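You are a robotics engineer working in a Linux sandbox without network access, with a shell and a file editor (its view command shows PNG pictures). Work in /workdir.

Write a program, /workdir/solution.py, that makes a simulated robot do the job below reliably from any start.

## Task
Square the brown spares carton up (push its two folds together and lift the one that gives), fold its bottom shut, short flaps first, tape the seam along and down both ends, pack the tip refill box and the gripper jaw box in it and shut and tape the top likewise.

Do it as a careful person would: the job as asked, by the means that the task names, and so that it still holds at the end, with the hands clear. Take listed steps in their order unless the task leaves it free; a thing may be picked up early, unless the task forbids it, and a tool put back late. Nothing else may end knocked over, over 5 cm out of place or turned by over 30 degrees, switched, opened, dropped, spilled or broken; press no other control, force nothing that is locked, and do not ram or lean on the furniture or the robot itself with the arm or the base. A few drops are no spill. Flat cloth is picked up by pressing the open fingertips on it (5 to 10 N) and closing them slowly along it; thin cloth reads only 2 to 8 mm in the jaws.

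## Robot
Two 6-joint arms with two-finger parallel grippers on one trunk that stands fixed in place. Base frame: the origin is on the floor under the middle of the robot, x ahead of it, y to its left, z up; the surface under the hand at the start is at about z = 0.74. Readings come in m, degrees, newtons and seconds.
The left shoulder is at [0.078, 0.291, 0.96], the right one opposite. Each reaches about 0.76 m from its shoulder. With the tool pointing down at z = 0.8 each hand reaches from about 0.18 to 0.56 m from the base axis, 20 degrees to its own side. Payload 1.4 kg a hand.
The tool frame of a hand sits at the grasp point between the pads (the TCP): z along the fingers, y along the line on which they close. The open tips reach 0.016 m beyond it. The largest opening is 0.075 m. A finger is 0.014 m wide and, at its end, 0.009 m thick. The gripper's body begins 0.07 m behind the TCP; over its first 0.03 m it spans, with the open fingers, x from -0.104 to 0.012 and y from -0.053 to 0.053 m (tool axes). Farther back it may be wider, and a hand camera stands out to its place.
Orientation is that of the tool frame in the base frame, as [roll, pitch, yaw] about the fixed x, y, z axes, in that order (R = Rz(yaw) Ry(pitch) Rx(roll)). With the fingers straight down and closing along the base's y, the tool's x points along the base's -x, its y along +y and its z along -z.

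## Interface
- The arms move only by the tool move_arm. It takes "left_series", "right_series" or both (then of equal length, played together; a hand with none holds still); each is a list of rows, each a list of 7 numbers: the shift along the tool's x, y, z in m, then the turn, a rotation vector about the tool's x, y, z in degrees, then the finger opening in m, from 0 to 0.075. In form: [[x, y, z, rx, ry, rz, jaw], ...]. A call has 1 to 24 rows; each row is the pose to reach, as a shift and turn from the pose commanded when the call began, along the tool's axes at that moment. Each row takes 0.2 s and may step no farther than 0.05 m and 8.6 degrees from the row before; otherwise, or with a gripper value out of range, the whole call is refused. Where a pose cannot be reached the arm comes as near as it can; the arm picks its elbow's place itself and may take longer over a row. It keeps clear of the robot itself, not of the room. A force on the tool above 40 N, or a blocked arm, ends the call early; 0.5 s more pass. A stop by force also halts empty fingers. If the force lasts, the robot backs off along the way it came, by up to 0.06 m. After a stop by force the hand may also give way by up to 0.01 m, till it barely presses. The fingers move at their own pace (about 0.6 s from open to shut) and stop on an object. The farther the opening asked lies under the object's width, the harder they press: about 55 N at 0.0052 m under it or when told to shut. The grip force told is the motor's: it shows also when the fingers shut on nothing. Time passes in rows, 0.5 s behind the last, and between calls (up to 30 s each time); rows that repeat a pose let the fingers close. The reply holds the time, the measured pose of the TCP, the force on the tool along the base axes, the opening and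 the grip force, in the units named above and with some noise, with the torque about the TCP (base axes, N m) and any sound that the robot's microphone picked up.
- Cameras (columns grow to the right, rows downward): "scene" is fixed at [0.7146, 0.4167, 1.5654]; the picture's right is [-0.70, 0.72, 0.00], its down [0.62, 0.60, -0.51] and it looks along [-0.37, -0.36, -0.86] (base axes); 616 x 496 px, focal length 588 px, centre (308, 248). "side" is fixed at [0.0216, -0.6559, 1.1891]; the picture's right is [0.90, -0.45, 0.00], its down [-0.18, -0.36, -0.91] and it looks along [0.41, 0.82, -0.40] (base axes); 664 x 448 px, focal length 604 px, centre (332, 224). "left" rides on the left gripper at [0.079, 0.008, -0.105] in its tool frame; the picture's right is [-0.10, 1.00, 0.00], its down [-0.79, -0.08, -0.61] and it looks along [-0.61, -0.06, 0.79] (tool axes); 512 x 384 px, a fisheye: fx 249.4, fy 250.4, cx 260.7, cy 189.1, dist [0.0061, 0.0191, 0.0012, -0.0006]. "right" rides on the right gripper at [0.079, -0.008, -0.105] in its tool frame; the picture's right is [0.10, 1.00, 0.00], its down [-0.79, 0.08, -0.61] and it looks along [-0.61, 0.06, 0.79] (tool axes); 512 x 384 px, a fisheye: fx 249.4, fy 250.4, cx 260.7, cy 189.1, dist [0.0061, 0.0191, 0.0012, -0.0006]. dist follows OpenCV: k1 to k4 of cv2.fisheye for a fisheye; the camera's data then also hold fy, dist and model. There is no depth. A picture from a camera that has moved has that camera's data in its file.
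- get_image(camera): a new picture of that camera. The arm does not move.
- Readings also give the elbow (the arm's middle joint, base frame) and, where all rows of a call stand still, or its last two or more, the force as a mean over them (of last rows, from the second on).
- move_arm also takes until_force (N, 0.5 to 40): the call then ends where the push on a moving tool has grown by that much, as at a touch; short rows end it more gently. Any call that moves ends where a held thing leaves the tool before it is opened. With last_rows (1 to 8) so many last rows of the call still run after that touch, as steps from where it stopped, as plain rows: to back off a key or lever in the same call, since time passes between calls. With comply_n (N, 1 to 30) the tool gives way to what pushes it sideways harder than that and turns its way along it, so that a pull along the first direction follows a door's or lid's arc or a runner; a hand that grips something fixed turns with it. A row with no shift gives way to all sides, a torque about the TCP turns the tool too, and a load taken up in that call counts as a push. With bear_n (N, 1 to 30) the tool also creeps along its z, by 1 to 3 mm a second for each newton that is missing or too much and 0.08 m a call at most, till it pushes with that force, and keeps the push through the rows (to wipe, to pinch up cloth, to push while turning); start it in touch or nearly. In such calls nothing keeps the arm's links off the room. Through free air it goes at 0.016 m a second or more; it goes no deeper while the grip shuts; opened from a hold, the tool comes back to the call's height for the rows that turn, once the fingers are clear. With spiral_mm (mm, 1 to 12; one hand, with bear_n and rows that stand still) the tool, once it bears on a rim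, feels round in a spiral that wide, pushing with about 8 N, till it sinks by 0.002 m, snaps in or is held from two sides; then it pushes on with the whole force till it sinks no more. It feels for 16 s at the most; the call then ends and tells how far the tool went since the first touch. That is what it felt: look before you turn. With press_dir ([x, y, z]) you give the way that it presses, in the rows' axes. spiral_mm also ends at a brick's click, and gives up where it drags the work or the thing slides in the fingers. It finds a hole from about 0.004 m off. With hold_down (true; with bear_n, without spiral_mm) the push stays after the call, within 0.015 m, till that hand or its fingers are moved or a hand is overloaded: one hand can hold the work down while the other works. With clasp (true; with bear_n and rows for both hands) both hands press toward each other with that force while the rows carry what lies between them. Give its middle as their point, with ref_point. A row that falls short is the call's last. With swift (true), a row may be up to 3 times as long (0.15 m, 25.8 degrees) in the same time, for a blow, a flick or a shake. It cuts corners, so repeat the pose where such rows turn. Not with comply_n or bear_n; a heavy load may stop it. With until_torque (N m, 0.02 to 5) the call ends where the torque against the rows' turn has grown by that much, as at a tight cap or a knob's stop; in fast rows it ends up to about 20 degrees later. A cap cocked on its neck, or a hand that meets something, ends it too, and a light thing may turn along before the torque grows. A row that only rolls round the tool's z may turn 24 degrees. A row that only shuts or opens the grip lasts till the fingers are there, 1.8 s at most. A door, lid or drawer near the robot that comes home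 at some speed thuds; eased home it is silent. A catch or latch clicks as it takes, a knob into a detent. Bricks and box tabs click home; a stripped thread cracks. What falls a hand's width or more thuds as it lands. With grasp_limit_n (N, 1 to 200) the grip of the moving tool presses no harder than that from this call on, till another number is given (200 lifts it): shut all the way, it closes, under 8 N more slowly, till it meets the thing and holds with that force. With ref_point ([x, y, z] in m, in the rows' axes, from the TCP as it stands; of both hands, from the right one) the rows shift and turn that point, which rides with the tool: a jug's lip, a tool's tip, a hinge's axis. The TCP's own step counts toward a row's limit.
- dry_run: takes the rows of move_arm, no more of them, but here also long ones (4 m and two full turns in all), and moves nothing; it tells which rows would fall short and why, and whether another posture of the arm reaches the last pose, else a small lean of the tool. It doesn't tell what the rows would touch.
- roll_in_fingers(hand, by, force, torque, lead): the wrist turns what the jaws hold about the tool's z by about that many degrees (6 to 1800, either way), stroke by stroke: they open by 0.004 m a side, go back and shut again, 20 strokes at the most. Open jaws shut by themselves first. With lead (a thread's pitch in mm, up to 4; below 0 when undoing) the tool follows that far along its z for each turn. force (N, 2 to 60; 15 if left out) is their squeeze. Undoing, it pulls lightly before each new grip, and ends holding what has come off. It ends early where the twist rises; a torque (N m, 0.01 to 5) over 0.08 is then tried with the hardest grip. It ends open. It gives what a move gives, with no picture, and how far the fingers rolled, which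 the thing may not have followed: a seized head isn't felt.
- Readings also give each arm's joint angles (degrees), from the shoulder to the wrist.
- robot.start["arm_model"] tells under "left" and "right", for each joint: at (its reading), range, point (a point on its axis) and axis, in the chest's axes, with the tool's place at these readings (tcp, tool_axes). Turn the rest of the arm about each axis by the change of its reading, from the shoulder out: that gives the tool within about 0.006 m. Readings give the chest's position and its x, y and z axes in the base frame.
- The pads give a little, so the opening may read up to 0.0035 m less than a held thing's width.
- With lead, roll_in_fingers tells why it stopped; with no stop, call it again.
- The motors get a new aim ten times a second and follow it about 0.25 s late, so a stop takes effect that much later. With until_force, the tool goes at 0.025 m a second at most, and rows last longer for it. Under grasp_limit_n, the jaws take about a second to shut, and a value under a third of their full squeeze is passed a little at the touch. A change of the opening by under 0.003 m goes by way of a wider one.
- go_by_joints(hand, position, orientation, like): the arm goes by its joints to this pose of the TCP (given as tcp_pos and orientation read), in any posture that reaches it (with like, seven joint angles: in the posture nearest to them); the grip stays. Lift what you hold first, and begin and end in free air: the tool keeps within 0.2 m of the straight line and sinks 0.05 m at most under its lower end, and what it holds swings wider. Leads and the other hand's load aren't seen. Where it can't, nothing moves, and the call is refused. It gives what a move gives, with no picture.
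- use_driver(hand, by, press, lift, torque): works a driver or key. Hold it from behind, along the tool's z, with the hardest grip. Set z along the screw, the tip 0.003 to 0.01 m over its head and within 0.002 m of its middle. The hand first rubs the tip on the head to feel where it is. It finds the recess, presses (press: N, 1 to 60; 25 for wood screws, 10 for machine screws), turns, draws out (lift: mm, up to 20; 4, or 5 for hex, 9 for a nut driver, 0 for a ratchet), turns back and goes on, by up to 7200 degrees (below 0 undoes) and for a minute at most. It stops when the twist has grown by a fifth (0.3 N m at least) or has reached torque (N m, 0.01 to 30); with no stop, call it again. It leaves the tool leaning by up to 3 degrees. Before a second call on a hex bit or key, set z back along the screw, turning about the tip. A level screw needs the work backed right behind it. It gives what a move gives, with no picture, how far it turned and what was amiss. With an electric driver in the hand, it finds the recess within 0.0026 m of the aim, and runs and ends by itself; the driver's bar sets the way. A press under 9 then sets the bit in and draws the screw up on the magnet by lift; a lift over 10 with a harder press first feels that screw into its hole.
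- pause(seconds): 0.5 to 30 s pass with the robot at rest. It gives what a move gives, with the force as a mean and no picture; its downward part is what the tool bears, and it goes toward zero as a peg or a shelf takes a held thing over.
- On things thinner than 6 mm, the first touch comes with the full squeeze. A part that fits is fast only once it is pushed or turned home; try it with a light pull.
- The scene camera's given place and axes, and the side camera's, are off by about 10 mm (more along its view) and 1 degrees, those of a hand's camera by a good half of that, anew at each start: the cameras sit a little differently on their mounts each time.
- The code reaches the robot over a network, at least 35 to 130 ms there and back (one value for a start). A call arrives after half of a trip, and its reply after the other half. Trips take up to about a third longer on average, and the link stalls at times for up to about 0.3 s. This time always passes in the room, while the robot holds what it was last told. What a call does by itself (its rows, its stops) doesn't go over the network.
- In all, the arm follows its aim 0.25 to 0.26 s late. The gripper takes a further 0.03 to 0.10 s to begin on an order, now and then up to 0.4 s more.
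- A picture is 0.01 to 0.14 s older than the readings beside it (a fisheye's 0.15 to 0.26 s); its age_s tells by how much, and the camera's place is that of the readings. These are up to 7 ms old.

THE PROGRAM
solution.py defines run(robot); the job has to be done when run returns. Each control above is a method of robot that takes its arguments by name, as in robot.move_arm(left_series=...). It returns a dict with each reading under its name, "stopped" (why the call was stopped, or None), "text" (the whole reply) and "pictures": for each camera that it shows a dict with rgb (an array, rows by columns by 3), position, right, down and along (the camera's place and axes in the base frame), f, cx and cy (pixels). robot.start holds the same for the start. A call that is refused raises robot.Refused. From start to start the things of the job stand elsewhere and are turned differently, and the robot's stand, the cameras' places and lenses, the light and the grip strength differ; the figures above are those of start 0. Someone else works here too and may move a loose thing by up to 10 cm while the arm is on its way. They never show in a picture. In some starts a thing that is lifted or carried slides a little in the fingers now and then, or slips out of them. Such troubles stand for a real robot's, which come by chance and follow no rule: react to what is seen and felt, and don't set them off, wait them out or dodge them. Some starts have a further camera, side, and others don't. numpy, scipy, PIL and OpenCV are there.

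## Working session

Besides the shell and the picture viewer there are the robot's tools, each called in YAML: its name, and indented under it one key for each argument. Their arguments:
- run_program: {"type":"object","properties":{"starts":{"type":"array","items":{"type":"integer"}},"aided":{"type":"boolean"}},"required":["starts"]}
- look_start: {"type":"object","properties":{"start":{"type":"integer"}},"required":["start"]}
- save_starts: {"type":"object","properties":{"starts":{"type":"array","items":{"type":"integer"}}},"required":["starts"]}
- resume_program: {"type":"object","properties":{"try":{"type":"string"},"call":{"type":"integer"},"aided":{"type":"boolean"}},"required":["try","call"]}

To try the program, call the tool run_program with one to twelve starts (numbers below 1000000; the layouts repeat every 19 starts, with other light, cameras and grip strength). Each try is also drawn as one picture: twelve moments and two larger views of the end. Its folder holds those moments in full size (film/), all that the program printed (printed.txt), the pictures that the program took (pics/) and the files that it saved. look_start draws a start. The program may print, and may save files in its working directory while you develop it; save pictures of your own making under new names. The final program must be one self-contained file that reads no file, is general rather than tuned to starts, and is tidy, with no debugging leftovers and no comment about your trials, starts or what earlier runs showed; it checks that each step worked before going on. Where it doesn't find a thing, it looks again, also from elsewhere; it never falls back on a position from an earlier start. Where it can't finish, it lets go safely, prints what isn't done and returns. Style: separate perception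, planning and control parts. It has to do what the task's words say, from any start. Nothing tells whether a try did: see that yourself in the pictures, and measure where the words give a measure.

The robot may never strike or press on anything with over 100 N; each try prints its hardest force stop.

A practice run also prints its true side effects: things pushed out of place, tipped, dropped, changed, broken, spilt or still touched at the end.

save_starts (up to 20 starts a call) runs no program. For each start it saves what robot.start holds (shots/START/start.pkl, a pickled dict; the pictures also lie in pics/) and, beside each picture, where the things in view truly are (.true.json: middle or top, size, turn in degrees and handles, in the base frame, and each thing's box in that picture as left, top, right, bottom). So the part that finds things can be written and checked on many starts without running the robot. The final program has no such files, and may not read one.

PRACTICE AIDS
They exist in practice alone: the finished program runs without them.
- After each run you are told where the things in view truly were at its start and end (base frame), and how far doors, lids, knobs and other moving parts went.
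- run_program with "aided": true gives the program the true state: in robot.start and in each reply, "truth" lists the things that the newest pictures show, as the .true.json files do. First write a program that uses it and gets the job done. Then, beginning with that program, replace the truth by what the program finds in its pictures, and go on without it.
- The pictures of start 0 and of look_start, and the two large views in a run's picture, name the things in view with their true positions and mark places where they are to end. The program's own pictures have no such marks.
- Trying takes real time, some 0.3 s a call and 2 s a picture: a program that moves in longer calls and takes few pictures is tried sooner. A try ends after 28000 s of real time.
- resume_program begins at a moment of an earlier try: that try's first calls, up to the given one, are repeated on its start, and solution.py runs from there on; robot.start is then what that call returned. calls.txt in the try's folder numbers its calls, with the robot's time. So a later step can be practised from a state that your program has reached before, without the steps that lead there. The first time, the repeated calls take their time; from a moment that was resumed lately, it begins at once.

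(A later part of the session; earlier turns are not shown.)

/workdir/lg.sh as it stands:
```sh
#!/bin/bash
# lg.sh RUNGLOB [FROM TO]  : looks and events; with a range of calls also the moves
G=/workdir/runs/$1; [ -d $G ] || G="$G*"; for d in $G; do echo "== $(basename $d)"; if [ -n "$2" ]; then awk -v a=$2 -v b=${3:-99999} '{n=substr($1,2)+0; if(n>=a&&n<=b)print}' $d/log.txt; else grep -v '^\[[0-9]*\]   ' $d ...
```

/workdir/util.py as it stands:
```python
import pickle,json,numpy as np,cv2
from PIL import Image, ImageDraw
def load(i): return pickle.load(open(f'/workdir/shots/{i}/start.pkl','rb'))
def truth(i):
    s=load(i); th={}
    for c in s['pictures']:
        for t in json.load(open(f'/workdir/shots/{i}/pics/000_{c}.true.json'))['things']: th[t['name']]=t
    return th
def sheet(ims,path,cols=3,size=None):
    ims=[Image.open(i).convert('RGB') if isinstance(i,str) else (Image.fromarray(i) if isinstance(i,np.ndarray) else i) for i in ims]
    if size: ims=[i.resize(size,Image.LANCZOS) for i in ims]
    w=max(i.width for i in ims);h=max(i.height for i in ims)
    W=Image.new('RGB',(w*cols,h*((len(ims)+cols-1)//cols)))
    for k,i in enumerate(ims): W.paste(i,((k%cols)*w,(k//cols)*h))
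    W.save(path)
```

```bash
cd /workdir; cat dev.py; cat lgs.sh; cat t/env.py; ls; ls tries 2>/dev/null | tail -12
```

```text
# ---- DEV ----
import pickle, sys, time, glob, os, re
np.set_printoptions(precision=1, suppress=True, linewidth=200)
LOG = open('log.txt', 'w')
def where():
    f, out = sys._getframe(1), []
    while f:
        if isinstance(f.f_locals.get('self'), Workplace) and f.f_code.co_name not in ('attempt', '<lambda>', 'find_', '<listcomp>'):
            out.append(f'{f.f_code.co_name}:{f.f_lineno - JOB0}')
        f = f.f_back
    return '<'.join(out[:2])
def log(*a, loud=False):
    print(f'[{SPY.n}]', *a, file=LOG, flush=True)
    if loud: print(f'[{SPY.n}]', *a)
def mm(v): return np.round(1000 * np.asarray(v)).astype(int)
class Spy:
    def __init__(s, robot):
        s.robot, s.start, s.Refused, s.n, s.t, s.truth, s.job, s.looks = robot, robot.start, robot.Refused, 0, robot.start['t'], {}, None, 0
        s.last, s.moved = robot.start, 0
    def __getattr__(s, name):
        def call(**kw):
            s.n += 1
            r = getattr(s.robot, name)(**kw); s.t = r.get('t', s.t)
            for t in r.get('truth', ()): s.truth[t['name'].replace('brown spares carton', 'c').strip()] = dict(t, n=s.n)
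            if name != 'get_image': s.last = r; s.moved = s.n
            return r
        return call
def true_thing(thing):
    t = {k: v for k, v in SPY.truth.items() if v['n'] >= SPY.moved}
    if thing.name == CARTON:
        best = None
        if thing.angles['wall'] < 5 and 'c' in t: return thing.laid(level(t['c']['centre'], wrapped(t['c']['yaw'] + 90, 180) - 90), 2)
        for flip in (0, 1):
            nm = lambda w: FACING[w] if flip else w
            ends = dict(zip(ENDS, ('top', 'bottom') if flip else ('bottom', 'top'))); A = {}
            for w in ('left', 'right', 'back'):
                if f'c {w} wall' in t: A['wall'] = t[f'c {w} wall']['now'] if (w != 'back') != flip else 180 - t[f'c {w} wall']['now']
            names = []
            for w in ('front', 'back', 'left', 'right'):
                names.append('c' if nm(w) == 'front' else f'c {nm(w)} wall')
                for e in ENDS:
                    names.append(f'c {nm(w)} {ends[e]} flap')
                    if names[-1] in t: A[e, w] = t[names[-1]]['now']
            c = thing.at(np.eye(4), False, A); pairs = [(T[:3, 3], t[n]['centre']) for (_, T), n in zip(c.solids(), names) if n in t]
            if len(pairs) < 4: return None
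            P, Q = map(np.array, zip(*pairs)); R = Rotation.align_vectors(Q - Q.mean(0), P - P.mean(0))[0].as_matrix()
            c = c.at(pose(R, Q.mean(0) - R @ P.mean(0)))
            if best is None or apart(c.T, thing.T)[1] < apart(best.T, thing.T)[1]: best = c
        return best
    g = t.get('blue tape gun' if thing.name == GUN else thing.name)
    if g is None: return None
    if thing.name == GUN:
        a = thing.T[:3, :3] @ [-0.03, 0.09, 0]; b = np.array(g['handles'][0]) - g['centre']
        R = Rotation.align_vectors([unit(b)], [unit(a)])[0].as_matrix() @ thing.T[:3, :3]
        return thing.at(pose(R, np.array(g['centre']) - R @ [0.031, 0.147, 0]), False)
    if thing.name == LEAFLET: return thing.at(level(g['centre'], g['yaw']))
    return thing.at(level(g['centre'], yaw_of(thing.T) + wrapped(g['yaw'] - yaw_of(thing.T), 180)), False)
def tell(t):
    s = f'{mm(t.T[:3, 3])} y{yaw_of(t.T):.0f}'
    if t.name == CARTON:
        s += f" up{t.T[2, 2]:.1f} w{t.angles['wall']:.0f} " + ' '.join(','.join(f'{t.angles[e, w]:.0f}' for w in WALLS) for e in ENDS)
    return s
class Keeper(pickle.Pickler):
    def persistent_id(s, o):
        if o is SPY: return 'SPY'
        if isinstance(o, type) and globals().get(o.__name__) is o and o.__module__ == Job.__module__: return o.__name__
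class Loader(pickle.Unpickler):
    def persistent_load(s, n): return globals()[n]
def keep(name, o):
    with open(name, 'wb') as f: Keeper(f).dump(o)
_init = Picture.__init__
def init(self, *a): _init(self, *a); self.args = a
Picture.__init__ = init
_locate = locate
def locate(pictures, guesses, others, *a):
    t0 = time.process_time(); thing, verdict = _locate(pictures, guesses, others, *a); t0 = time.process_time() - t0
    true = true_thing(thing); r = LASTFIT.get(id(thing)); SPY.looks += 1; LASTFIT.clear()
    keep(f'look{SPY.looks:03d}.pkl', dict(pictures=[p.args for p in pictures], guesses=guesses, others=others, more=a, thing=thing, true=true, where=where(), truth=SPY.truth))
    s = f'L{SPY.looks} {where()} {thing.name} {verdict} ' + (f'{r.found[0]:.0f}/{r.expected[0]:.0f} s{min(99, 1000 * r.scatter):.1f} ' if r else '') + f'{t0:.0f}s {tell(thing)}'
    if true:
        true = true.at(getattr(SPY.job, 'bias', np.eye(4)) @ true.T, False)
        s += f' err {mm((thing.T - true.T)[:3, 3])} {apart(thing.T, true.T)[1]:.1f}' + (' true' + tell(true).split(' up')[1][4:] if thing.name == CARTON and true.angles['wall'] > 5 else '')
    log(s); return thing, verdict
LASTFIT = {}; _fit = fit
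def fit(*a, **k):
    r = _fit(*a, **k); LASTFIT[id(r.things[0])] = r; return r
_calibrate = calibrate
def calibrate(kin, mounts, sightings, carton):
    r = _calibrate(kin, mounts, sightings, carton); true = true_thing(r[2]); keep('calib.pkl', (mounts, sightings, carton, true))
    if true: SPY.job.bias = r[2].T @ inv(true.T)
    log('calib', ''.join(s.camera[0].upper() if s.q is None else s.camera[0] for s in sightings), *r[0].values(), *[untwist(inv(mounts[k]) @ r[1][k]) * [1e3, 1e3, 1e3, 1, 1, 1] for k in mounts], 'err', true and mm((r[2].T - true.T)[:3, 3]))
    return r
MOVES = []
_play = Rig._play
def play(self, plan, **k):
    try: _play(self, plan, **k)
    finally:
        x = [l for l in SPY.last['text'].split('\n') if not l.startswith(('left_', 'right_', 'chest', 't:', 'left joints', 'right joints', 'stop'))]
        log(' ', where(), *[f"{h[0]} e{mm(a.error())} w{1000 * a.width:.0f} F{np.round(SPY.last[h + '_ft_force']).astype(int)}" for h in plan for a in [self.arms[h]]], *x, truth_now())
        w = where().split(':')[0]
        MOVES.extend(dict(n=SPY.n, h=h, w=where(), q=a.q, aim=a.q_aim, ways=a.ways, trim=a.trim, wrench=a.wrench, load=a.load and a.load.name, F=SPY.last[h + '_ft_force'], rows=len(plan[h])) for h in plan for a in [self.arms[h]])
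        if w in globals().get('WATCH', {}):
            for cam in WATCH[w]:
                try: cv2.imwrite(f'w{SPY.n:04d}_{cam}.jpg', SPY.robot.get_image(camera=cam)['pictures'][cam]['rgb'][..., ::-1]); SPY.n += 1
                except Exception: pass
def truth_now():
    if CARTON not in SPY.job.things: return ''
    t = true_thing(SPY.job.things[CARTON].at(resting=False, angles={'wall': max(6, SPY.job.things[CARTON].angles['wall'])}))
    if t is None: return ''
    T = getattr(SPY.job, 'bias', np.eye(4)) @ t.T
    s = f"| {mm(T[:3, 3])} y{yaw_of(T):.0f} r{np.degrees(np.arctan2(T[2, 1], T[2, 2])):.0f} p{np.degrees(np.arcsin(T[2, 0])):.0f} w{t.angles['wall']:.0f} " + ','.join(f"{t.angles['upper', w]:.0f}" for w in WALLS)
    same, SPY.told = s == SPY.__dict__.get('told', ''), s
    return '' if same else s
Rig._play = play
_route = route
def route(*a, **k):
    r = _route(*a, **k)
    if r[0] > 0.005: log('route lack', a[0].name, mm(r[0]), where())
    return r
_Int = Interrupted.__init__
def Int(self, *a):
    _Int(self, *a); log('INTERRUPTED', where(), str(a[0])[:110], loud=True); SPY.ints = SPY.__dict__.get('ints', 0) + 1
    if SPY.ints > globals().get('INTS', 3): raise SystemExit
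Interrupted.__init__ = Int
_find = Workplace.find
def find_(self, *a, **k):
    r = _find(self, *a, **k); keep(f'state{SPY.n:04d}.pkl', (SPY.t, SPY.step, self)); return r
Workplace.find = find_
_attempt = Workplace.attempt
def attempt(self, step, *a):
    SPY.step += 1; SPY.job = self
    if SPY.step < SPY.first: return
    log('STEP', self.steps()[SPY.step][0], f'{SPY.t:.0f}s cpu {time.process_time():.0f}'); keep(f'state{SPY.n:04d}.pkl', (SPY.t, SPY.step, self))
    if SPY.step > globals().get('LAST', 99): raise SystemExit
    return _attempt(self, step, *a)
Workplace.attempt = attempt
_run, _Job = run, Job
def run(robot):
    global SPY
    SPY = Spy(robot); SPY.step, SPY.first = -1, 0
    if robot.start['t'] > 0:
        SPY.start = dict(robot.start)
        _, SPY.first, job = Loader(open(glob.glob(f'/workdir/runs/{RESUME[0]}*/state{RESUME[1]:04d}.pkl')[0], 'rb')).load(); SPY.n = RESUME[1]
        for arm in job.arms.values(): arm.read(robot.start)
        Job.__init__ = lambda self, robot: (self.__dict__.update(job.__dict__), globals().get('on_resume', lambda j: 0)(self))[0]
    try: _run(SPY)
    except SystemExit: pass
    keep('moves.pkl', MOVES)
    log('END', f'{SPY.t:.0f}s cpu {time.process_time():.0f}', loud=True)
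_seen_grasp = seen_grasp
def seen_grasp(picture, mount, thing, grasp):
    g = _seen_grasp(picture, mount, thing, grasp); r = list(LASTFIT.values())[-1]; SPY.looks += 1
    keep(f'look{SPY.looks:03d}.pkl', dict(pictures=[picture.args], mount=mount, thing=thing, grasp=grasp, g=g))
    log(f'L{SPY.looks}', where(), f'grasp {r.found[0]:.0f}/{r.expected[0]:.0f}', untwist(inv(g) @ grasp) * [1e3, 1e3, 1e3, 1, 1, 1]); return g
_taped_shares = taped_shares
def taped_shares(pictures, carton, others):
    r = _taped_shares(pictures, carton, others); log('tape', (100 * r).round(), loud=True); return r
_shows_inside = shows_inside
def shows_inside(picture, carton, box):
    r = _shows_inside(picture, carton, box); t = SPY.truth.get(box.name); c = true_thing(carton)
    log('inside', r, t and c and (mm(apply(inv(floor_of(c)), t['centre'])), round(wrapped(t['yaw'] - yaw_of(c.T), 180)))); return r
#!/bin/bash
W=600 /workdir/lg.sh "$@" | sed 's/<[a-z_]*:[0-9]*//; s/hand out of reach, approached as far as the arm can: row [0-9, ]*(row/OOR(/g; s/the arm would meet the//g; s/; the commanded pose is now.*//; s/ 0,0,0,0 0,0,0,0//' | cut -c1-${C:-170}
import re,sys,glob,pickle,time,json,os; sys.path.insert(0,'/workdir')
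for f in sorted(glob.glob('/workdir/s/[a-z]_*.py')): exec(compile(open(f).read(),f,'exec'))
from util import load,truth,sheet
from PIL import Image
np.set_printoptions(precision=1,suppress=True,linewidth=190)
S0=load(0); K={h:Kinematics(S0['arm_model'][h],np.array(S0['chest position'])) for h in HANDS}
def robot_spheres(r): return np.vstack([K[h].spheres(np.array(r[h+'_joint angles'])[JOINTS],r[h+'_grip_width']) for h in HANDS])
def overlay(p,rgb,things,scale=1,all=False):
    im=cv2.resize(rgb,None,fx=scale,fy=scale,interpolation=cv2.INTER_CUBIC)
    for t in things:
        n,o,c=outline(p,t,[x for x in things if x is not t]); M=marks_of(t)
        if all:
            for q in p.project(M): cv2.circle(im,tuple(np.round((q+.5)*scale-.5).astype(int)),0,(0,255,255),-1)
        if len(n)<1: continue
        m,_=find_edges(p,M[n],o,c,3)
        for q,k in zip(p.project(M[n]),m): cv2.circle(im,tuple(np.round((q+.5)*scale-.5).astype(int)),1,(0,255,0) if abs(k)<1.5 else (255,0,0),-1)
    return im
def true_things(t):
    out={}
    if 'brown spares carton' in t:
        c=t['brown spares carton']; yaw=c['yaw']; yaw=wrapped(yaw+90,180)-90
        if 'brown spares carton right wall' in t: d=np.subtract(t['brown spares carton right wall']['centre'],c['centre']); yaw=np.degrees(np.arctan2(d[1],d[0]))
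        out['carton']=Carton().at(level(c['centre'],yaw)@pose(p=[0.07,0,0])@LYING)
    for n,s,c in(('tip refill box',(0.135,0.052,0.042),'yellow'),('gripper jaw box',(0.125,0.05,0.036),'blue')):
        if n in t: out[n]=Box(n,s,c).at(level(t[n]['centre'],t[n]['yaw']))
    if 'blue tape gun' in t: g=t['blue tape gun']; out['tape gun']=Gun().at(level(g['centre'],g['yaw']+82)@pose(p=[-0.031,-0.147,0]))
    if 'leaflet' in t: out['leaflet']=leaflet().at(level(t['leaflet']['centre'],t['leaflet']['yaw']))
    return out

G1=np.ones(3,np.float32)
def err(a,b): d=a.T[:3,3]-b.T[:3,3]; return f"{1000*d[0]:.0f},{1000*d[1]:.0f},{wrapped(yaw_of(a.T)-yaw_of(b.T),a.period):.0f}"
class Loader(pickle.Unpickler):
    def persistent_load(s,n): return globals().get(n)
def ld(run,name): return Loader(open(glob.glob(f'/workdir/runs/{run}*/{name}.pkl')[0],'rb')).load()
def look(run,n):
    D=ld(run,f'look{n:03d}'); D["P"]=[Picture(*a[:4],list(np.reshape(a[4],(-1,3))) if len(a)>4 else ()) for a in D["pictures"]]; return D
def mm(v): return np.round(1000*np.asarray(v)).astype(int)
def show(D,things=None,gain=1.3,crop=(100,400,100,500)):
    things=things or [D['thing']]; r=fit(D['P'],things[:1],[things[0].freedoms()],D['others']); ims=[]
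    for p,T in zip(D['P'],r.cameras):
        p=copy.copy(p); p.T=T; im=overlay(p,np.clip(p.rgb*gain,0,255).astype(np.uint8),list(r.things)+things[1:]+list(D['others']))
        if im.shape[0]>400: a,b,c,d=crop; im=cv2.resize(im[a:b,c:d],(512,384))
        ims.append(im)
    while len(ims)%3 and len(ims)>3: ims.append(ims[0]*0)
    Image.fromarray(np.vstack([np.hstack(ims[i:i+3]) for i in range(0,len(ims),3)])).save('/workdir/tmp/a.png'); return r
build.sh
cal.py
cal2.py
dev.py
exp1.py
exp10.py
exp11.py
exp12.py
exp13.py
exp14.py
exp15.py
exp16.py
exp17.py
exp18.py
exp19.py
exp2.py
exp20.py
exp21.py
exp22.py
exp23.py
exp24.py
exp25.py
exp26.py
exp27.py
exp28.py
exp29.py
exp2_sq.py
exp3.py
exp30.py
exp4.py
exp5.py
exp6.py
exp7.py
exp8.py
exp9.py
exp9_pop.py
fitf.py
fitk.py
lg.py
lg.sh
lgs.sh
mk.sh
mock.py
pics
runs
s
s_bak11
s_bak12
s_bak13
sh.py
shots
solution.py
src
start0
sub.py
t
tmp
util.py
```

```bash
cd /workdir; cp -r s s_bak14; C=200 ./lgs.sh 073_start25 625 680 | head -60; echo; C=200 ./lgs.sh 073_start27 500 556
```

```text
== 073_start25
[625] approach:296 l e[0 1 -3] w69 F[2 0 -2] r e[2 0 -1] w22 F[1 -1 -5] 
[626] approach:296 l e[-2 1 -3] w69 F[0 1 -2] 
[629] L62 confirm:82 carton seen 1s [412 -35 795] y-40 up1.0 w92 48,97,48,83 90,97,90,97 err [2 -2 3] 0.3 truew92 51,95,51,88 90,90,90,90
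[630] tape:628 l e[-9 0 -2] w38 F[0 0 21] | [407 -34 792] y-39 r-0 p-0 w92 89,95,90,90
[633] L63 confirm:82 carton seen 1s [407 -32 795] y-39 up1.0 w92 90,97,90,83 90,97,90,97 err [0 1 3] 0.5 truew92 89,95,90,90 90,90,90,90
[634] tape:633 r e[-1 -2 -3] w22 F[0 -2 -3] 
[635] tape:634 r e[2 -1 -1] w22 F[6 -4 -6] heard: rip 
[636] tape:635 r e[4 -2 0] w22 F[4 -4 -6] heard: rip 
[637] tape:638 r e[-7 1 -12] w22 F[2 0 2] heard: rip, rip | [407 -34 792] y-39 r-0 p-0 w92 90,95,90,90
[638] tape:641 l e[-7 -1 -1] w37 F[-4 2 8] 
[639] tape:642 l e[3 1 -3] w37 F[2 -1 1] 
[640] tape:643 l e[-1 1 0] w0 F[-3 0 0] 
[642] tape:644 r e[-3 1 -6] w22 F[0 -2 3] heard: rip, rip 
[643] tape:645 l e[1 2 -1] w0 F[0 0 1] 
[644] tape:646 l e[2 4 -8] w0 F[0 2 16] 
[646] INTERRUPTED tape:647 a pose was out of reach
[646] tape:647 r e[1 0 0] w22 F[0 0 -4] 
[648] back_off:247 l e[3 2 -5] w0 F[0 3 6] r e[1 0 0] w22 F[0 0 -4] 
[649] back_off:250 l e[3 3 -5] w0 F[-1 1 -1] 
[651] INTERRUPTED back_off:250 a pose was out of reach
[651] back_off:250 r e[0 0 -1] w22 F[1 0 -4] 
[653] back_off:247 l e[0 5 -4] w0 F[-1 -1 -1] r e[1 0 -1] w22 F[0 0 -5] 
[655] INTERRUPTED back_off:250 a pose was out of reach
[655] back_off:250 r e[0 0 0] w22 F[1 1 -4] 
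[657] back_off:247 l e[0 5 -4] w0 F[-1 0 -1] r e[0 0 0] w22 F[0 0 -4] 
[659] INTERRUPTED back_off:250 a pose was out of reach
[659] back_off:250 r e[0 0 0] w22 F[0 1 -4] 
[661] back_off:247 l e[1 5 -3] w0 F[0 0 -1] r e[0 0 0] w22 F[0 0 -4] 
[663] INTERRUPTED back_off:250 a pose was out of reach
[663] back_off:250 r e[0 0 0] w22 F[0 1 -4] 
[665] back_off:247 l e[2 5 -2] w0 F[0 0 -1] r e[0 0 0] w22 F[0 0 -5] 
[667] INTERRUPTED back_off:250 a pose was out of reach
[667] back_off:250 r e[0 0 0] w22 F[0 0 -3] 
[669] back_off:247 l e[2 5 -2] w0 F[1 -1 0] r e[0 0 0] w22 F[-1 0 -3] 
[671] INTERRUPTED back_off:250 a pose was out of reach
[671] back_off:250 r e[0 0 0] w22 F[1 0 -5] 
[673] back_off:247 l e[2 5 -1] w0 F[0 0 -1] r e[0 0 0] w22 F[0 0 -4] 
[675] INTERRUPTED back_off:250 a pose was out of reach
[675] back_off:250 r e[0 0 0] w22 F[0 0 -5] 
[677] back_off:247 l e[3 5 -1] w0 F[0 -1 0] r e[0 0 0] w22 F[0 -1 -5] 
[679] INTERRUPTED back_off:250 a pose was out of reach
[679] back_off:250 r e[0 0 0] w22 F[0 -1 -3] 
[679] END 1257s cpu 216

== 073_start27
[500] push_aside:779 l e[-6 3 -2] w0 F[1 0 -1] 
[501] view:58 l e[-5 2 2] w0 F[1 -1 1] 
[502] view:58 r e[0 -1 1] w0 F[2 0 1] 
[505] L49 find:69 carton seen 2s [355 5 795] y-90 up1.0 w93 -0,-24,4,-24 90,97,90,97 err [0 1 1] 0.4 truew93 1,-20,1,-24 90,90,90,90
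[505] STEP pack the gripper jaw box 967s cpu 191
[506] go:145 l e[2 0 -1] w0 F[1 -1 1] 
[507] go:145 r e[4 -1 -3] w75 F[-4 0 0] | [355 4 793] y-91 r-0 p-0 w93 1,-20,1,-24
[510] L50 confirm:82 gripper jaw box seen 48/48 s3.3 0s [706 -290 758] y-119 err [1 1 0] 1.3
[511] grip:154 r e[-1 -1 1] w75 F[0 1 1] 
[512] grip:158 r e[2 0 1] w53 F[-2 0 3] 
[513] pick:167 r e[3 0 9] w53 F[-2 0 -2] 
[514] go:145 r e[-5 0 -9] w53 F[3 0 -2] | [355 4 793] y-91 r-0 p0 w93 1,-20,1,-24
[515] put:188 r e[-5 0 -2] w53 F[1 0 -1] 
[516] put:189 r e[0 0 1] w53 F[-2 1 0] | [355 4 793] y-91 r0 p0 w93 1,-20,1,-24
[517] put:190 r e[1 -1 3] w53 F[-2 -1 2] | [355 4 793] y-91 r-0 p0 w93 1,-20,1,-24
[518] release:180 r e[2 -1 2] w53 F[-2 0 2] 
[519] release:181 r e[1 -1 0] w75 F[-2 -1 1] 
[520] leave:197 r e[3 -2 -2] w75 F[0 0 0] 
[523] L51 find:69 gripper jaw box seen 52/52 s3.3 0s [591 -295 758] y-120 err [2 0 0] 1.3
[524] go:145 r e[-2 0 2] w75 F[-3 0 -1] | [355 4 793] y-91 r0 p0 w93 1,-20,1,-24
[527] L52 confirm:82 gripper jaw box seen 59/59 s2.6 0s [592 -293 758] y-120 err [4 1 0] 1.3
[528] grip:154 r e[1 -2 5] w75 F[1 0 0] 
[529] grip:157 r e[2 -2 -2] w75 F[-1 0 0] 
[530] grip:157 r e[1 0 -2] w75 F[3 0 1] 
[531] grip:157 r e[-7 1 -3] w75 F[-2 0 0] 
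[532] grip:158 r e[-9 2 -2] w50 F[-4 0 0] 
[533] pick:167 r e[5 1 11] w50 F[-4 0 -3] 
[534] go:145 r e[0 -1 -7] w50 F[2 2 0] | [355 4 793] y-91 r-0 p0 w93 1,-20,1,-24
[535] L53 measure_grasp:173 grasp 29/33 [1. -0.4 -0.4 1.4 -0.6 -1. ]
[538] L54 confirm:82 carton seen 1s [353 -1 795] y-91 up1.0 w95 1,-24,2,-24 90,97,90,97 err [-2 -5 1] 0.8 truew93 1,-20,1,-24 90,90,90,90
[539] pack:743 r e[-1 1 -2] w50 F[0 -1 -1] 
[540] pack:745 r e[0 -1 -1] w50 F[0 0 -1] 
[541] release:180 r e[1 0 -1] w50 F[0 1 2] 
[542] release:181 r e[2 1 -1] w55 F[0 -1 4] | [356 4 793] y-90 r-0 p0 w93 1,-20,1,-24
[543] pack:748 r e[-3 -6 -15] w55 F[0 0 -4] | [325 -5 940] y-91 r-13 p-9 w93 1,-20,1,-24
[544] inside True (array([-20, 22, 162]), 2)
[545] view:58 l e[0 1 1] w0 F[-1 1 0] | [324 -6 942] y-91 r-13 p-9 w93 1,-20,1,-24
[546] view:58 r e[-7 -4 -7] w55 F[1 0 -2] | [254 -251 977] y-102 r-9 p-23 w93 1,-20,1,-24
[549] L55 find:69 carton lost 10s [353 -1 795] y-91 up1.0 w95 1,-24,2,-24 90,97,90,97 err [99 250 -182] 26.1 truew93 1,-20,1,-24 90,90,90,90
[550] view:58 l e[1 0 3] w0 F[0 -1 2] | [254 -250 975] y-102 r-8 p-22 w93 1,-20,0,-24
[551] view:58 r e[4 -2 4] w56 F[1 0 1] heard: thud | [193 -161 933] y-116 r10 p12 w93 -5,-20,0,-23
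[554] L56 find:69 carton lost 18s [353 -1 795] y-91 up1.0 w95 1,-24,2,-24 90,97,90,97 err [160 161 -138] 28.1 truew93 -5,-20,0,-23 90,90,90,90
[555] view:58 l e[-5 -1 2] w0 F[1 0 1] 
[556] view:58 r e[8 2 0] w56 F[1 1 -1] | [226 -176 874] y-108 r-33 p11 w93 -2,-20,0,-23
```

```bash
cd /workdir; cat s/c_perception.py
```

```text
# ======================================================================================================
# Perception
# ======================================================================================================

# Hue and saturation are the angle and the length of (log R/G, log G/B), with the table taken as a grey of 120.
# The contrast is the mix of red, green and blue that falls at the edge of a patch.
Colour = namedtuple('Colour', 'hue saturation brightness contrast')
ANY = (-np.inf, np.inf)
COLOURS = {'card': Colour((38, 72), (0.31, 1.1), (28, 999), (1, 0, -1)),
           'tape': Colour((42, 72), (0.62, 1.3), (28, 999), (1, 0, -1)),
           'yellow': Colour((74, 105), (0.2, 9), (28, 999), (1, 0, -1)),
           'blue': Colour((-175, -100), (0.13, 9), (28, 999), (-1, 0, 1)),
           'paper': Colour((0, 110), (0.04, 0.25), (160, 999), (0.5, 0.2, 0)),
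           'finger': Colour(ANY, (0, 0.25), (0, 85), (-0.3, -0.3, -0.3))}
LABELLED = ['yellow', 'blue']               # labels put edges within these colours, so the outermost edge counts
FALLING_ROOM = ((0.17, 0.8), (-0.75, 0.5), (TABLE - 0.01, TABLE + 0.28))    # where a dropped thing may have come to rest
VEIL_STEP = 4                               # pixels between the rays that trace what hides a thing


def sample(image, pixels):
    """The image's values at a table of pixel positions."""
    return cv2.remap(image, pixels.astype(np.float32), None, cv2.INTER_LINEAR, borderMode=cv2.BORDER_REPLICATE)


def nearest_solid(solids, origin, rays):
    return np.min([np.full(len(rays), np.inf)] + [solid.entry(T, origin, rays) for solid, T in solids], axis=0)


def nearest_sphere(spheres, origin, rays):
    centres = spheres[:, :3] - origin
    along = rays @ centres.T
    chord = spheres[:, 3] ** 2 - (centres ** 2).sum(axis=1) + along ** 2
    return np.where((chord > 0) & (along > 0), along - np.sqrt(abs(chord)), np.inf).min(axis=1)


def camera_pose(data):
    return pose(axes(data['along'], np.array(data['right'])), data['position'])


class Picture:
    """A picture with its lens, the camera's pose, how well that is known, and where the robot hides the room."""

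    def __init__(self, data, T, slack, robot, earlier_gains=()):
        self.data, self.T, self.slack = data, T, np.repeat(slack, 3)
        self.focal = np.array([data['f'], data.get('fy', data['f'])])
        self.centre = np.array([data['cx'], data['cy']])
        self.fisheye = np.r_[data['dist'][::-1], 1] if 'dist' in data else None
        rgb = cv2.GaussianBlur(data['rgb'].astype(np.float32), (0, 0), 0.7) + 3
        self.size = np.array(rgb.shape[1::-1])
        self.grid = np.stack(np.meshgrid(*(np.arange(0, n + VEIL_STEP, VEIL_STEP) for n in self.size)), axis=-1)
        self.veil = self._trace(robot)
        self.all_gains = [*earlier_gains, *self._table_gains(rgb)]
        gains = np.float32(self.all_gains or [(1, 1, 1)])
        self.gains = np.median(gains / gains[:, 1:2], axis=0) * gains[-1, 1]    # a camera's cast stays, its exposure changes
        self.rgb = rgb * self.gains
        red, green, blue = cv2.split(self.rgb)
        self.brightness = np.maximum(red, blue)
        self.saturation, hue = cv2.cartToPolar(np.log(red / green), np.log(green / blue), angleInDegrees=True)
        self.hue, self._masks = wrapped(hue), {}

    def _trace(self, robot):
        rays, origin = self.rays(self.grid.reshape(-1, 2)), self.T[:3, 3]
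        robot = robot[length(robot[:, :3] - origin) > robot[:, 3] + 0.028] * [1, 1, 1, 1.2] + [0, 0, 0, 0.004 + self.slack[0]]
        depth = np.minimum(nearest_sphere(robot, origin, rays), nearest_solid(ROBOT_STAND, origin, rays))
        return cv2.erode(np.minimum(depth, 9).reshape(self.grid.shape[:2]), np.ones((3, 3)))

    def _table_gains(self, rgb):
        points = np.array(list(product(np.arange(0.22, 0.56, 0.01), np.arange(-0.5, 0.5, 0.01), [TABLE])))
        colours = sample(rgb, self.project(points)[None])[0][self.sees(points)]
        tints = np.log(colours / colours[:, 1:2])
        grey = colours[(abs(tints).max(axis=1) < 0.2) & (colours[:, 1] > 50)]
        return [120 / np.median(grey, axis=0)] if len(grey) > 150 else []

    def seen_from(self, T, slack=None):
        """The same picture with another pose of its camera."""
        other = copy.copy(self)
        other.T, other.slack = T, self.slack if slack is None else np.repeat(slack, 3)
        return other

    def project(self, points):
        local = (points - self.T[:3, 3]) @ self.T[:3, :3]
        if self.fisheye is None:
            return local[:, :2] / np.maximum(local[:, 2:], 1e-3) * self.focal + self.centre
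        angle = np.minimum(np.arctan2(length(local[:, :2]), local[:, 2]), 1.7)
        radius = angle * np.polyval(self.fisheye, angle ** 2)
        return unit(local[:, :2]) * radius[:, None] * self.focal + self.centre

    def rays(self, pixels):
        flat = (pixels - self.centre) / self.focal
        if self.fisheye is None:
            return unit(np.c_[flat, np.ones(len(flat))]) @ self.T[:3, :3].T
        angle = radius = length(flat)
        for _ in range(8):
            angle = radius / np.polyval(self.fisheye, angle ** 2)
        return np.c_[unit(flat) * np.sin(angle)[:, None], np.cos(angle)] @ self.T[:3, :3].T

    def sees(self, points, veil=None):
        """Which points lie in the picture and before the veil."""
        pixels = self.project(points)
        inside = ((pixels > 4) & (pixels < self.size - 5)).all(axis=1)
        column, row = np.where(inside, np.round(pixels.T / VEIL_STEP), 0).astype(int)
        return inside & ((self.veil if veil is None else veil)[row, column] > length(points - self.T[:3, 3]))

    def mask(self, colour):
        if colour not in self._masks:
            measures = zip((self.hue, self.saturation, self.brightness), COLOURS[colour])
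            self._masks[colour] = np.float32(np.all([(low <= m) & (m < high) for m, (low, high) in measures], axis=0))
        return self._masks[colour]

    def evidence(self, colour):
        """An image that is 1 on patches of a colour, with the labels on them, and -1 on bare grey."""
        patches = self.mask(colour).astype(np.uint8)
        if colour == 'paper':
            patches = cv2.morphologyEx(patches, cv2.MORPH_CLOSE, np.ones((15, 15)))
        elif colour != 'card':
            joined = cv2.dilate(cv2.medianBlur(patches, 3), np.ones((7, 7)))
            for outline in cv2.findContours(joined, cv2.RETR_EXTERNAL, cv2.CHAIN_APPROX_SIMPLE)[0]:
                cv2.fillConvexPoly(joined, cv2.convexHull(outline), 1)
            patches = cv2.erode(joined, np.ones((7, 7)))
        return np.float32(np.where(patches, 1, np.where((self.saturation < 0.13) & (self.brightness < 165), -1, -0.1)))


def marks_of(thing):
    """The points along all edges of a thing."""
    return np.vstack([apply(T, solid.marks) for solid, T in thing.solids()])


def blends(colour, background):
    """Whether an edge of this colour can't be trusted against that background."""
    return background in (None, colour) or (colour in ('card', 'paper', 'tape') and background != 'blue')


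def outline(picture, thing, others):
    """The marks of a thing that the picture should show against a background of another colour.

    Gives their numbers, the directions that lead out of the thing at them, and their colours.
    """
    origin, solids = picture.T[:3, 3], thing.solids()
    numbers, points, outward, colours, first = [], [], [], [], 0
    for solid, T in solids:
        facing = solid.normals @ apply(inv(T), origin) > solid.offsets
        rim = np.flatnonzero((facing[solid.mark_faces].sum(axis=1) == 1) & (solid.colour is not None))
        points.append(apply(T, solid.marks[rim]))
        out = unit(np.cross(points[-1] - origin, solid.mark_directions[rim] @ T[:3, :3].T))
        bulge = solid.normals[solid.mark_faces[rim]].sum(axis=1) @ T[:3, :3].T
        outward.append(out * np.sign((out * bulge).sum(axis=1))[:, None])
        numbers.append(first + rim)
        colours += [solid.colour] * len(rim)
        first += len(solid.marks)
    numbers, points, outward, colours = *map(np.concatenate, (numbers, points, outward)), np.array(colours)
    distance = length(points - origin)
    pixel = outward * (distance / picture.focal[0])[:, None]
    inner, near, outer = (unit(points + k * pixel - origin) for k in (-3, 0.2, 4))
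    around = solids_of(others)
    free = picture.sees(points) & (nearest_solid(around, origin, inner) > distance)
    for solid, T in solids + around:
        met = np.minimum(solid.entry(T, origin, near), solid.entry(T, origin, outer))
        blending = np.isin(colours, [colour for colour in COLOURS if blends(colour, solid.colour)])
        free &= np.where(blending, met == np.inf, met > distance - 0.004)
    return numbers[free], outward[free], colours[free]


def find_edges(picture, points, outward, colours, window):
    """Looks across an outline for where its colour ends.

    Gives how many pixels farther out that is (nan if it isn't found), and the pixels that a point's shift
    along each axis is worth.
    """
    pixels = picture.project(points)
    slopes = np.stack([picture.project(points + 1e-5 * axis) - pixels for axis in (X, Y, Z)], axis=2) / 1e-5
    along = np.einsum('nij,nj->ni', slopes, np.cross(outward, points - picture.T[:3, 3]))
    across = unit(np.c_[-along[:, 1], along[:, 0]])
    worth = np.einsum('ni,nij->nj', across, slopes)
    sign = np.sign((worth * outward).sum(axis=1))[:, None]
    steps = np.arange(-window - 3.5, window + 3.6, 0.5)
    lines = pixels[:, None] + (sign * across)[:, None] * steps[None, :, None]
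    fall, own = np.zeros(lines.shape[:2]), np.zeros(lines.shape[:2], bool)
    for colour in set(colours):
        rows = colours == colour
        contrast = sample(picture.rgb, lines[rows]) @ COLOURS[colour].contrast
        fall[rows] = np.roll(contrast, 2, axis=1) - np.roll(contrast, -2, axis=1)
        own[rows] = sample(picture.mask(colour), lines[rows]) > 0.5
    peak = (fall >= np.roll(fall, 1, axis=1)) & (fall > np.roll(fall, -1, axis=1)) & (fall > 7)
    peak &= (np.roll(own, 2, axis=1) | np.roll(own, 5, axis=1)) & ~np.roll(own, -6, axis=1)
    peak &= (abs(steps) <= window) & ((lines > 3) & (lines < picture.size - 4)).all(axis=2)
    merit = np.where(np.isin(colours, LABELLED)[:, None], steps - steps[0], fall / (1 + (2 * steps / window) ** 2))
    best = np.where(peak, merit, 0).argmax(axis=1).clip(1, len(steps) - 2)
    rows = np.arange(len(points))
    before, at, after = (fall[rows, best + k] for k in (-1, 0, 1))
    fine = 0.25 * (before - after) / np.minimum(before - 2 * at + after, -1e-6)
    return np.where(peak[rows, best], steps[best] + fine, np.nan), sign * worth


def camera_effects(picture, points, worth):
    """By how many pixels each point crosses its edge as the camera shifts or turns by its slack."""
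    R, levers = picture.T[:3, :3], points - picture.T[:3, 3]
    return -np.c_[worth @ R, np.radians(np.cross(levers, worth) @ R)] * picture.slack


def robust_step(effects, misses, scales, state):
    """The step that takes up most of the misses, heedless of wild ones, while it keeps the state near zero."""
    step = np.zeros(len(state))
    for relax in (4, 2, 1, 1, 1):
        weights = 1 / ((relax * scales) ** 2 + (misses - effects @ step) ** 2)
        information = effects.T @ (weights[:, None] * effects)
        step = np.linalg.solve(information + np.eye(len(state)), effects.T @ (weights * misses) - state)
    return step, information


Fit = namedtuple('Fit', 'things cameras found expected scatter information')


def fit(pictures, things, freedoms, others=(), reach=0.025):
    """Lays the outlines of things on their edges in the pictures.

    freedoms gives for each thing the names of what may change, with how far each is thought to be off.
    The pose of each camera gives way too, as far as its slack allows.
    """
    pictures = [copy.copy(picture) for picture in pictures]
    spreads = np.concatenate([list(free.values()) for free in freedoms] + [p.slack for p in pictures])
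    starts = np.cumsum([0] + [len(free) for free in freedoms] + [6] * len(pictures))
    guesses, cameras, state = things, [p.T for p in pictures], np.zeros(len(spreads))
    for span in (reach, reach, reach / 2, reach / 4, 0, 0):
        rows, misses, owners, scales = [], [], [], []
        expected = np.zeros(len(things))
        for i, (thing, free) in enumerate(zip(things, freedoms)):
            marks = marks_of(thing)
            motions = [(marks_of(thing.nudged({name: 1e-3 * far})) - marks) / 1e-3 for name, far in free.items()]
            for j, picture in enumerate(pictures, len(things)):
                numbers, outward, colours = outline(picture, thing, [*others, *things[:i], *things[i + 1:]])
                if len(numbers) < 4:
                    continue
                distance = np.median(length(marks[numbers] - picture.T[:3, 3]))
                window = int(np.clip(span * picture.focal[0] / distance, 3, 45))
                miss, worth = find_edges(picture, marks[numbers], outward, colours, window)
                row = np.zeros((len(numbers), len(state)))
                for k, motion in enumerate(motions):
                    row[:, starts[i] + k] = (worth * motion[numbers]).sum(axis=1)
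                row[:, starts[j]:starts[j + 1]] = camera_effects(picture, marks[numbers], worth)
                seen = np.isfinite(miss)
                expected[i] += len(miss)
                rows.append(row[seen])
                misses.append(miss[seen])
                owners.append(np.full(seen.sum(), i))
                scales.append(np.full(seen.sum(), max(0.7, window / 5)))
        if not rows:
            return Fit(guesses, cameras, expected, expected, np.inf, np.zeros((len(state),) * 2))
        rows, misses, owners, scales = map(np.concatenate, (rows, misses, owners, scales))
        step, information = robust_step(rows, misses, scales, state)
        state = state + step
        changes = np.split(state * spreads, starts[1:-1])
        things = [guess.nudged(dict(zip(free, change))) for guess, free, change in zip(guesses, freedoms, changes)]
        for picture, T, change in zip(pictures, cameras, changes[len(things):]):
            picture.T = T @ twist(change)
    found = np.bincount(owners[abs(misses - rows @ step) < 1.5], minlength=len(things))
    scatter = length(spreads[:2] * np.sqrt(np.diag(np.linalg.inv(information + np.eye(len(state))))[:2]))
    return Fit(things, [p.T for p in pictures], found, expected, scatter, information / np.outer(spreads, spreads))


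def filling(solids):
    """Points within those of some solids that have a colour, and their colours."""
    points, colours = [], []
    for solid, T in solids:
        if solid.colour:
            middle = solid.corners.mean(axis=0)
            for share, every in ((0.92, 3), (0.55, 6)):
                points.append(apply(T, middle + share * (solid.marks[::every] - middle)))
< truncated lines 270-306 >
... 20, max(i - 5, 0):i + 6, max(j - 5, 0):j + 6] = 0
    return places


def colour_votes(pictures, colour, spots, others):
    """For each spot of a table, how many pictures show a colour there that no other thing explains, less those that don't."""
    around, votes = solids_of(others), np.zeros(spots.shape[:2])
    for picture in pictures:
        explained = depth_of(picture, [(solid, T) for solid, T in around if blends(colour, solid.colour)]) < 9
        shown = np.where(picture.evidence(colour) > 0, 1 - cv2.resize(np.float32(explained), picture.size), -1)
        seen = picture.sees(spots.reshape(-1, 3), np.minimum(picture.veil, depth_of(picture, around)))
        votes += sample(shown, picture.project(spots.reshape(-1, 3)).reshape(*votes.shape, 2)) * seen.reshape(votes.shape)
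    return votes


def search_postures(pictures, thing, others, count=5):
    """Tries a thing at random in any posture and at any height; gives the poses in which it covers its colours best.

    Each try begins with one of the thing's solids where its colour has the most votes. The best are bettered in small steps.
    """
    cell, chance = 0.007, np.random.default_rng(0)
    low, high = np.array(FALLING_ROOM).T
    shape = ((high - low) / cell).astype(int)
    spots = low + cell * (np.indices(shape).reshape(3, -1).T + 0.5)
    parts = [(solid, T) for solid, T in thing.parts() if solid.colour and solid.half.min() > 0.004]
    votes = [colour_votes(pictures, solid.colour, spots.reshape(shape[0], -1, 3), others).reshape(shape) for solid, _ in parts]
    pivot = np.mean([T[:3, 3] for _, T in parts], axis=0)
    fillings = [filling([part])[0] - pivot for part in parts]

    def merits_of(turns, places):
        merits = 0
        for vote, points in zip(votes, fillings):
            cells = (points @ turns.transpose(0, 2, 1) + places[:, None] - low) / cell - 0.5
            merits += map_coordinates(vote, cells.T, order=0, cval=-len(pictures)).mean(axis=0)
        return merits

    tries = []
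    for vote, (solid, T) in zip(votes, parts):
        seeds = np.argsort(-uniform_filter(vote, int(2 * solid.half.min() / cell)).ravel())[:int(np.prod(2 * solid.half / cell))]
        turns = Rotation.from_quat(chance.normal(size=(10000, 4))).as_matrix()
        places = spots[chance.choice(seeds, len(turns))] + turns @ (pivot - T[:3, 3])
        best = np.argsort(-merits_of(turns, places))[:50]
        tries.append((turns[best], places[best]))
    turns, places = map(np.concatenate, zip(*tries))
    for spread in np.geomspace(1, 0.1, 200):
        new_turns = Rotation.from_rotvec(0.3 * spread * chance.normal(size=places.shape)).as_matrix() @ turns
        new_places = places + 0.015 * spread * chance.normal(size=places.shape)
        better = merits_of(new_turns, new_places) > merits_of(turns, places)
        turns[better], places[better] = new_turns[better], new_places[better]
    found = []
    for k in np.argsort(-merits_of(turns, places)):
        aloft = thing.at(pose(turns[k], places[k]) @ pose(p=-pivot), resting=False)
        if len(found) < count and all(np.greater(apart(aloft.T, other.T), (0.05, 25)).any() for other in found):
            found.append(aloft.at(resting=aloft.corners()[:, 2].min() < TABLE + 0.025))
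    return found


def cover(picture, carton, others):
    """How many of the rays that should meet the carton show card, less those that don't."""
    shown = depth_of(picture, carton.solids()) < np.minimum(picture.veil, depth_of(picture, solids_of(others)))
    return (2 * sample(picture.mask('card'), picture.grid) - 1)[shown].sum()


def with_short_flaps(pictures, carton, guesses, others):
    """Short flaps show too few edges to be measured: each gets its first guessed angle, unless another fits clearly better."""
    for flap in product(ENDS, HANDS):
        choices = [carton.at(angles={flap: angle}) for angle in dict.fromkeys(guess.angles[flap] for guess in guesses)]
        carton = choices[0] if len(choices) == 1 else max(choices, key=lambda choice: 12 * (choice is choices[0]) + sum(
            cover(picture, choice, others) for picture in pictures))
    return carton


def locate(pictures, guesses, others, region=None, turn=180):
    """Finds a thing in the pictures, at one of the guessed poses or else anywhere in a region.

    Gives the thing as it fits best and a verdict: 'seen', 'hidden' if the pictures can't tell, or 'lost';
    or, with the verdict 'glimpsed', a place in the region that deserves a better look.
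    """
    def merit(result):
        """Of fits that look alike, the first is preferred, and then the nearest to a guess of the same posture."""
        T = result.things[0].T
        way = min(length((T - guess.T)[:3, 3]) + length((T - guess.T)[2, :3]) for guess in guesses)
        return 2 * result.found[0] - result.expected[0] - 100 * min(way, 0.5) + 15 * (result is results[0])

    def share(result):
        return result.found[0] / max(result.expected[0], 1)

    def try_out(places):
        results.extend(fit(pictures, [place], [place.freedoms()], others) for place in places)

    def in_doubt():
        best = max(results, key=merit)
        return region is not None and (share(best) < 0.75 or best.found[0] < 25)

    results = []
    try_out(guesses)
    if in_doubt():
        for guess in guesses:
            yaws = np.arange(-min(turn, guess.period / 2), min(turn, guess.period / 2), 6.0)
            try_out(search(pictures, guess, others, region, yaws))
    if in_doubt() and isinstance(guesses[0], Gun) and len(guesses) > 1:
        try_out(search_postures(pictures, guesses[0], others))
        try_out(max(results, key=merit).things)
    best = max(results, key=merit)
    sharp = best.scatter < max(0.009, 2 * min(picture.slack[0] for picture in pictures))
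    if best.found[0] >= 25 and share(best) >= best.things[0].plainness and sharp:
        if isinstance(best.things[0], Carton):
            return with_short_flaps(list(map(Picture.seen_from, pictures, best.cameras)), best.things[0], guesses, others), 'seen'
        return best.things[0], 'seen'
    if region is not None and best.found[0] >= 15 and share(best) > 0.4:
        return best.things[0], 'glimpsed'
    return guesses[0], 'lost' if results[0].expected[0] >= 25 and share(results[0]) < guesses[0].plainness else 'hidden'


def seen_grasp(picture, mount, thing, grasp):
    """How a hand truly holds a thing, going by the thing's first solid in that hand's picture."""
    solid, T = thing.parts()[0]
    held = Thing(thing.name, [(solid, inv(grasp) @ T)]).at(resting=False)
    result = fit([picture.seen_from(mount, (0.001, 0.2))], [held], [IN_FINGERS], reach=0.015)
    return grasp @ inv(result.things[0].T) if result.found[0] >= max(12, 0.55 * result.expected[0]) else grasp


def in_view(picture, points, solids):
    origin = picture.T[:3, 3]
    return picture.sees(points) & (nearest_solid(solids, origin, unit(points - origin)) > length(points - origin) - 0.012)


def taped_shares(pictures, carton, others):
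    """How much tape shows on the left wall, the seam and the right wall; nan where no picture can tell.

    Tape is known as a band of its width whose colour differs from that of the board on both sides of it.
    """
    rim, solids, shares = carton.rim(), solids_of([carton, *others]), []
    pictures = [picture.seen_from(T) for picture, T in zip(pictures, fit(pictures, [carton], [{}], others).cameras)]
    wall = np.c_[np.full(10, LONG / 2 + BOARD), np.zeros(10), np.linspace(-0.008, -0.03, 10)]
    for line, out in ((wall * [-1, 1, 1], -X), (np.linspace([-0.09, 0, BOARD], [0.09, 0, BOARD], 19), Z), (wall, X)):
        votes = np.full((1 + len(pictures), len(line)), -1)
        lanes = [apply(rim, line + across * Y) for across in np.linspace(-0.042, 0.042, 29)]
        for vote, picture in zip(votes, pictures):
            seen = np.all([in_view(picture, lane, solids) for lane in lanes[::7]], axis=0)
            seen &= unit(picture.T[:3, 3] - lanes[14]) @ rim[:3, :3] @ out > 0.25
            colours = np.log(sample(picture.rgb, np.array([picture.project(lane) for lane in lanes])))
            near, far = colours[4:13] - colours[:9], colours[16:25] - colours[20:]
            steps = (near * far).sum(axis=2) / np.maximum(length(near), length(far)).clip(1e-3)
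            vote[seen] = (steps.max(axis=0) > 0.055)[seen]
        votes = votes.max(axis=0)
        shares.append(votes[votes >= 0].mean() if (votes >= 0).mean() > 0.5 else np.nan)
    return np.array(shares)


def shows_inside(picture, carton, box):
    """Whether the box's colour shows within the carton's walls."""
    points = np.array(list(product(np.arange(-0.1, 0.1, 0.002), np.arange(-0.066, 0.066, 0.002), [-0.055])))
    pixels = picture.project(points := apply(carton.rim(), points))
    return (sample(picture.mask(box.colour), pixels[None])[0] * in_view(picture, points, carton.solids())).mean() > 0.01


Sighting = namedtuple('Sighting', 'camera q T information')
JOINT_SCATTER = np.array([0.15, 0.2, 0.2, 0.4, 0.4, 0.5])
SCENE_SLACK = (0.012, 1.1)


def sight(picture, carton, camera, q=None):
    """Where a camera stands relative to the carton, going by its picture alone; None if that shows too little."""
    result = fit([picture], [carton], [{}], reach=0.04)
    if result.found[0] < max(100 if q is None else 40, 0.7 * result.expected[0]):
        return None
    return Sighting(camera, q, inv(carton.T) @ result.cameras[0], result.information)


# Stretches of an open finger's outline as its own camera sees them, and the side on which the finger ends.
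FINGER_EDGES = [((-0.0268, 0.0406, 0.0055), (-0.0434, 0.0406, -0.0205), -Y),
                ((0.0015, 0.0453, 0.0095), (0.0035, 0.0469, -0.0085), Y),
                ((0.0045, 0.0497, -0.0185), (0.0065, 0.0574, -0.0425), Y)]


def sight_fingers(picture, hand):
    """Where a hand's camera sits on the tool, going by the open fingers in a picture whose pose is the mount."""
    points, outward = [], []
    for (start, end, side), mirror in product(FINGER_EDGES, ([1, 1, 1], [1, -1, 1])):
        points.append(np.linspace(start, end, 10) * mirror)
        out = unit(np.cross(points[-1] - picture.T[:3, 3], points[-1][-1] - points[-1][0]))
        outward.append(out * np.sign(out @ (side * mirror))[:, None])
    points, outward, mount, state = np.vstack(points), np.vstack(outward), picture.T, np.zeros(6)
    for window in (16, 10, 5, 3, 3):
        misses, worth = find_edges(picture, points, outward, np.full(len(points), 'finger'), window)
        seen = np.isfinite(misses)
        effects = camera_effects(picture, points, worth)[seen]
        step, information = robust_step(effects, misses[seen], max(0.7, window / 5), state)
        state = state + step
        picture.T = mount @ twist(state * picture.slack)
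    if (abs(misses[seen]) < 1).sum() < 0.7 * len(points):
        return None
    return Sighting(hand, None, picture.T, information / np.outer(picture.slack, picture.slack))


def calibrate(kinematics, mounts, sightings, carton):
    """Finds the errors of the joint readings and the cameras' mounts from sightings of the carton and the fingers.

    Gives the offsets of each arm's joints, the true mount of each camera, and the carton where it truly lies.
    """
    spreads = np.r_[0.05, 0.05, 5, np.repeat(SCENE_SLACK, 3), np.tile([1.5] * 6 + [0.006] * 3 + [0.5] * 3, 2)]
    weights = []
    for seen in sightings:
        scatter = np.linalg.inv(seen.information + np.diag(np.repeat([0.1, 20.0], 3) ** -2))
        scatter += np.diag(np.repeat([0.0008, 0.1], 3) ** 2)
        if seen.q is not None:
            T = kinematics[seen.camera].forward(seen.q) @ mounts[seen.camera]
            effects = np.array([untwist(inv(T) @ kinematics[seen.camera].forward(seen.q + step) @ mounts[seen.camera])
                                for step in np.diag(JOINT_SCATTER)])
            scatter += effects.T @ effects
        weights.append(np.linalg.cholesky(np.linalg.inv(scatter)).T)

    def unpack(state):
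        place, scene, left, left_mount, right, right_mount = np.split(state * spreads, [3, 9, 15, 21, 27])
        errors = {'scene': scene, 'left': left_mount, 'right': right_mount}
        return ({'left': left, 'right': right}, {camera: T @ twist(errors[camera]) for camera, T in mounts.items()},
                pose(rot(Z, place[2]) @ carton.T[:3, :3], carton.T[:3, 3] + [*place[:2], 0]))

    def misses(state):
        offsets, cameras, place = unpack(state)
        out = [state]
        for seen, weight in zip(sightings, weights):
            T = cameras[seen.camera]
            if seen.q is not None:
                T = inv(place) @ kinematics[seen.camera].forward(seen.q + offsets[seen.camera]) @ T
            elif seen.camera == 'scene':
                T = inv(place) @ T
            miss = weight @ untwist(inv(seen.T) @ T)
            out.append(miss / (1 + miss @ miss / 25) ** 0.25)
        return np.concatenate(out)

    offsets, cameras, place = unpack(least_squares(misses, np.zeros(len(spreads)), ftol=1e-4).x)
    return offsets, cameras, carton.at(place)


class Cameras:
    """Takes pictures, each with the best knowledge of where its camera stands."""

    def __init__(self, robot, arms):
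        self.robot, self.arms = robot, arms
        self.told = {name: camera_pose(robot.start['pictures'][name]) for name in ('scene', *HANDS)}
        self.told.update({hand: inv(arm.reading) @ self.told[hand] for hand, arm in arms.items()})
        self.mounts, self.gains = dict(self.told), dict.fromkeys(self.told, ())
        self.slack = {'scene': SCENE_SLACK, **dict.fromkeys(HANDS, (0.012, 2.5))}

    def take(self, name):
        """A picture; one from a hand is taken again as long as that hand sways."""
        arm = self.arms.get(name)
        for _ in range(5):
            data = self.robot.get_image(camera=name)['pictures'][name]
            if not arm:
                break
            before = arm.reading
            arm.read_pose(camera_pose(data) @ inv(self.told[name]))
            if np.less(apart(before, arm.reading), (0.002, 0.6)).all():
                break
        T = self.mounts[name]
        robot = np.vstack([each.kinematics.spheres(each.q, each.width) for each in self.arms.values()])
        picture = Picture(data, arm.T @ T if arm else T, self.slack[name], robot, self.gains[name])
        self.gains[name] = picture.all_gains
        return picture

    def sight_fingers(self, hand, pictures):
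        """In the median of many pictures the room blurs away and the fingers stay."""
        data = {**pictures[0].data, 'rgb': np.median([p.data['rgb'] * p.gains for p in pictures], axis=0)}
        nothing = np.array([[0, 0, -9, 0]])
        return sight_fingers(Picture(data, self.mounts[hand], (0.007, 0.5), nothing), hand)

    def adopt(self, mounts, sighted):
        self.mounts = mounts
        self.slack.update({name: (0.0015, 0.12) if name == 'scene' else (0.002, 0.5) for name in sighted})
```

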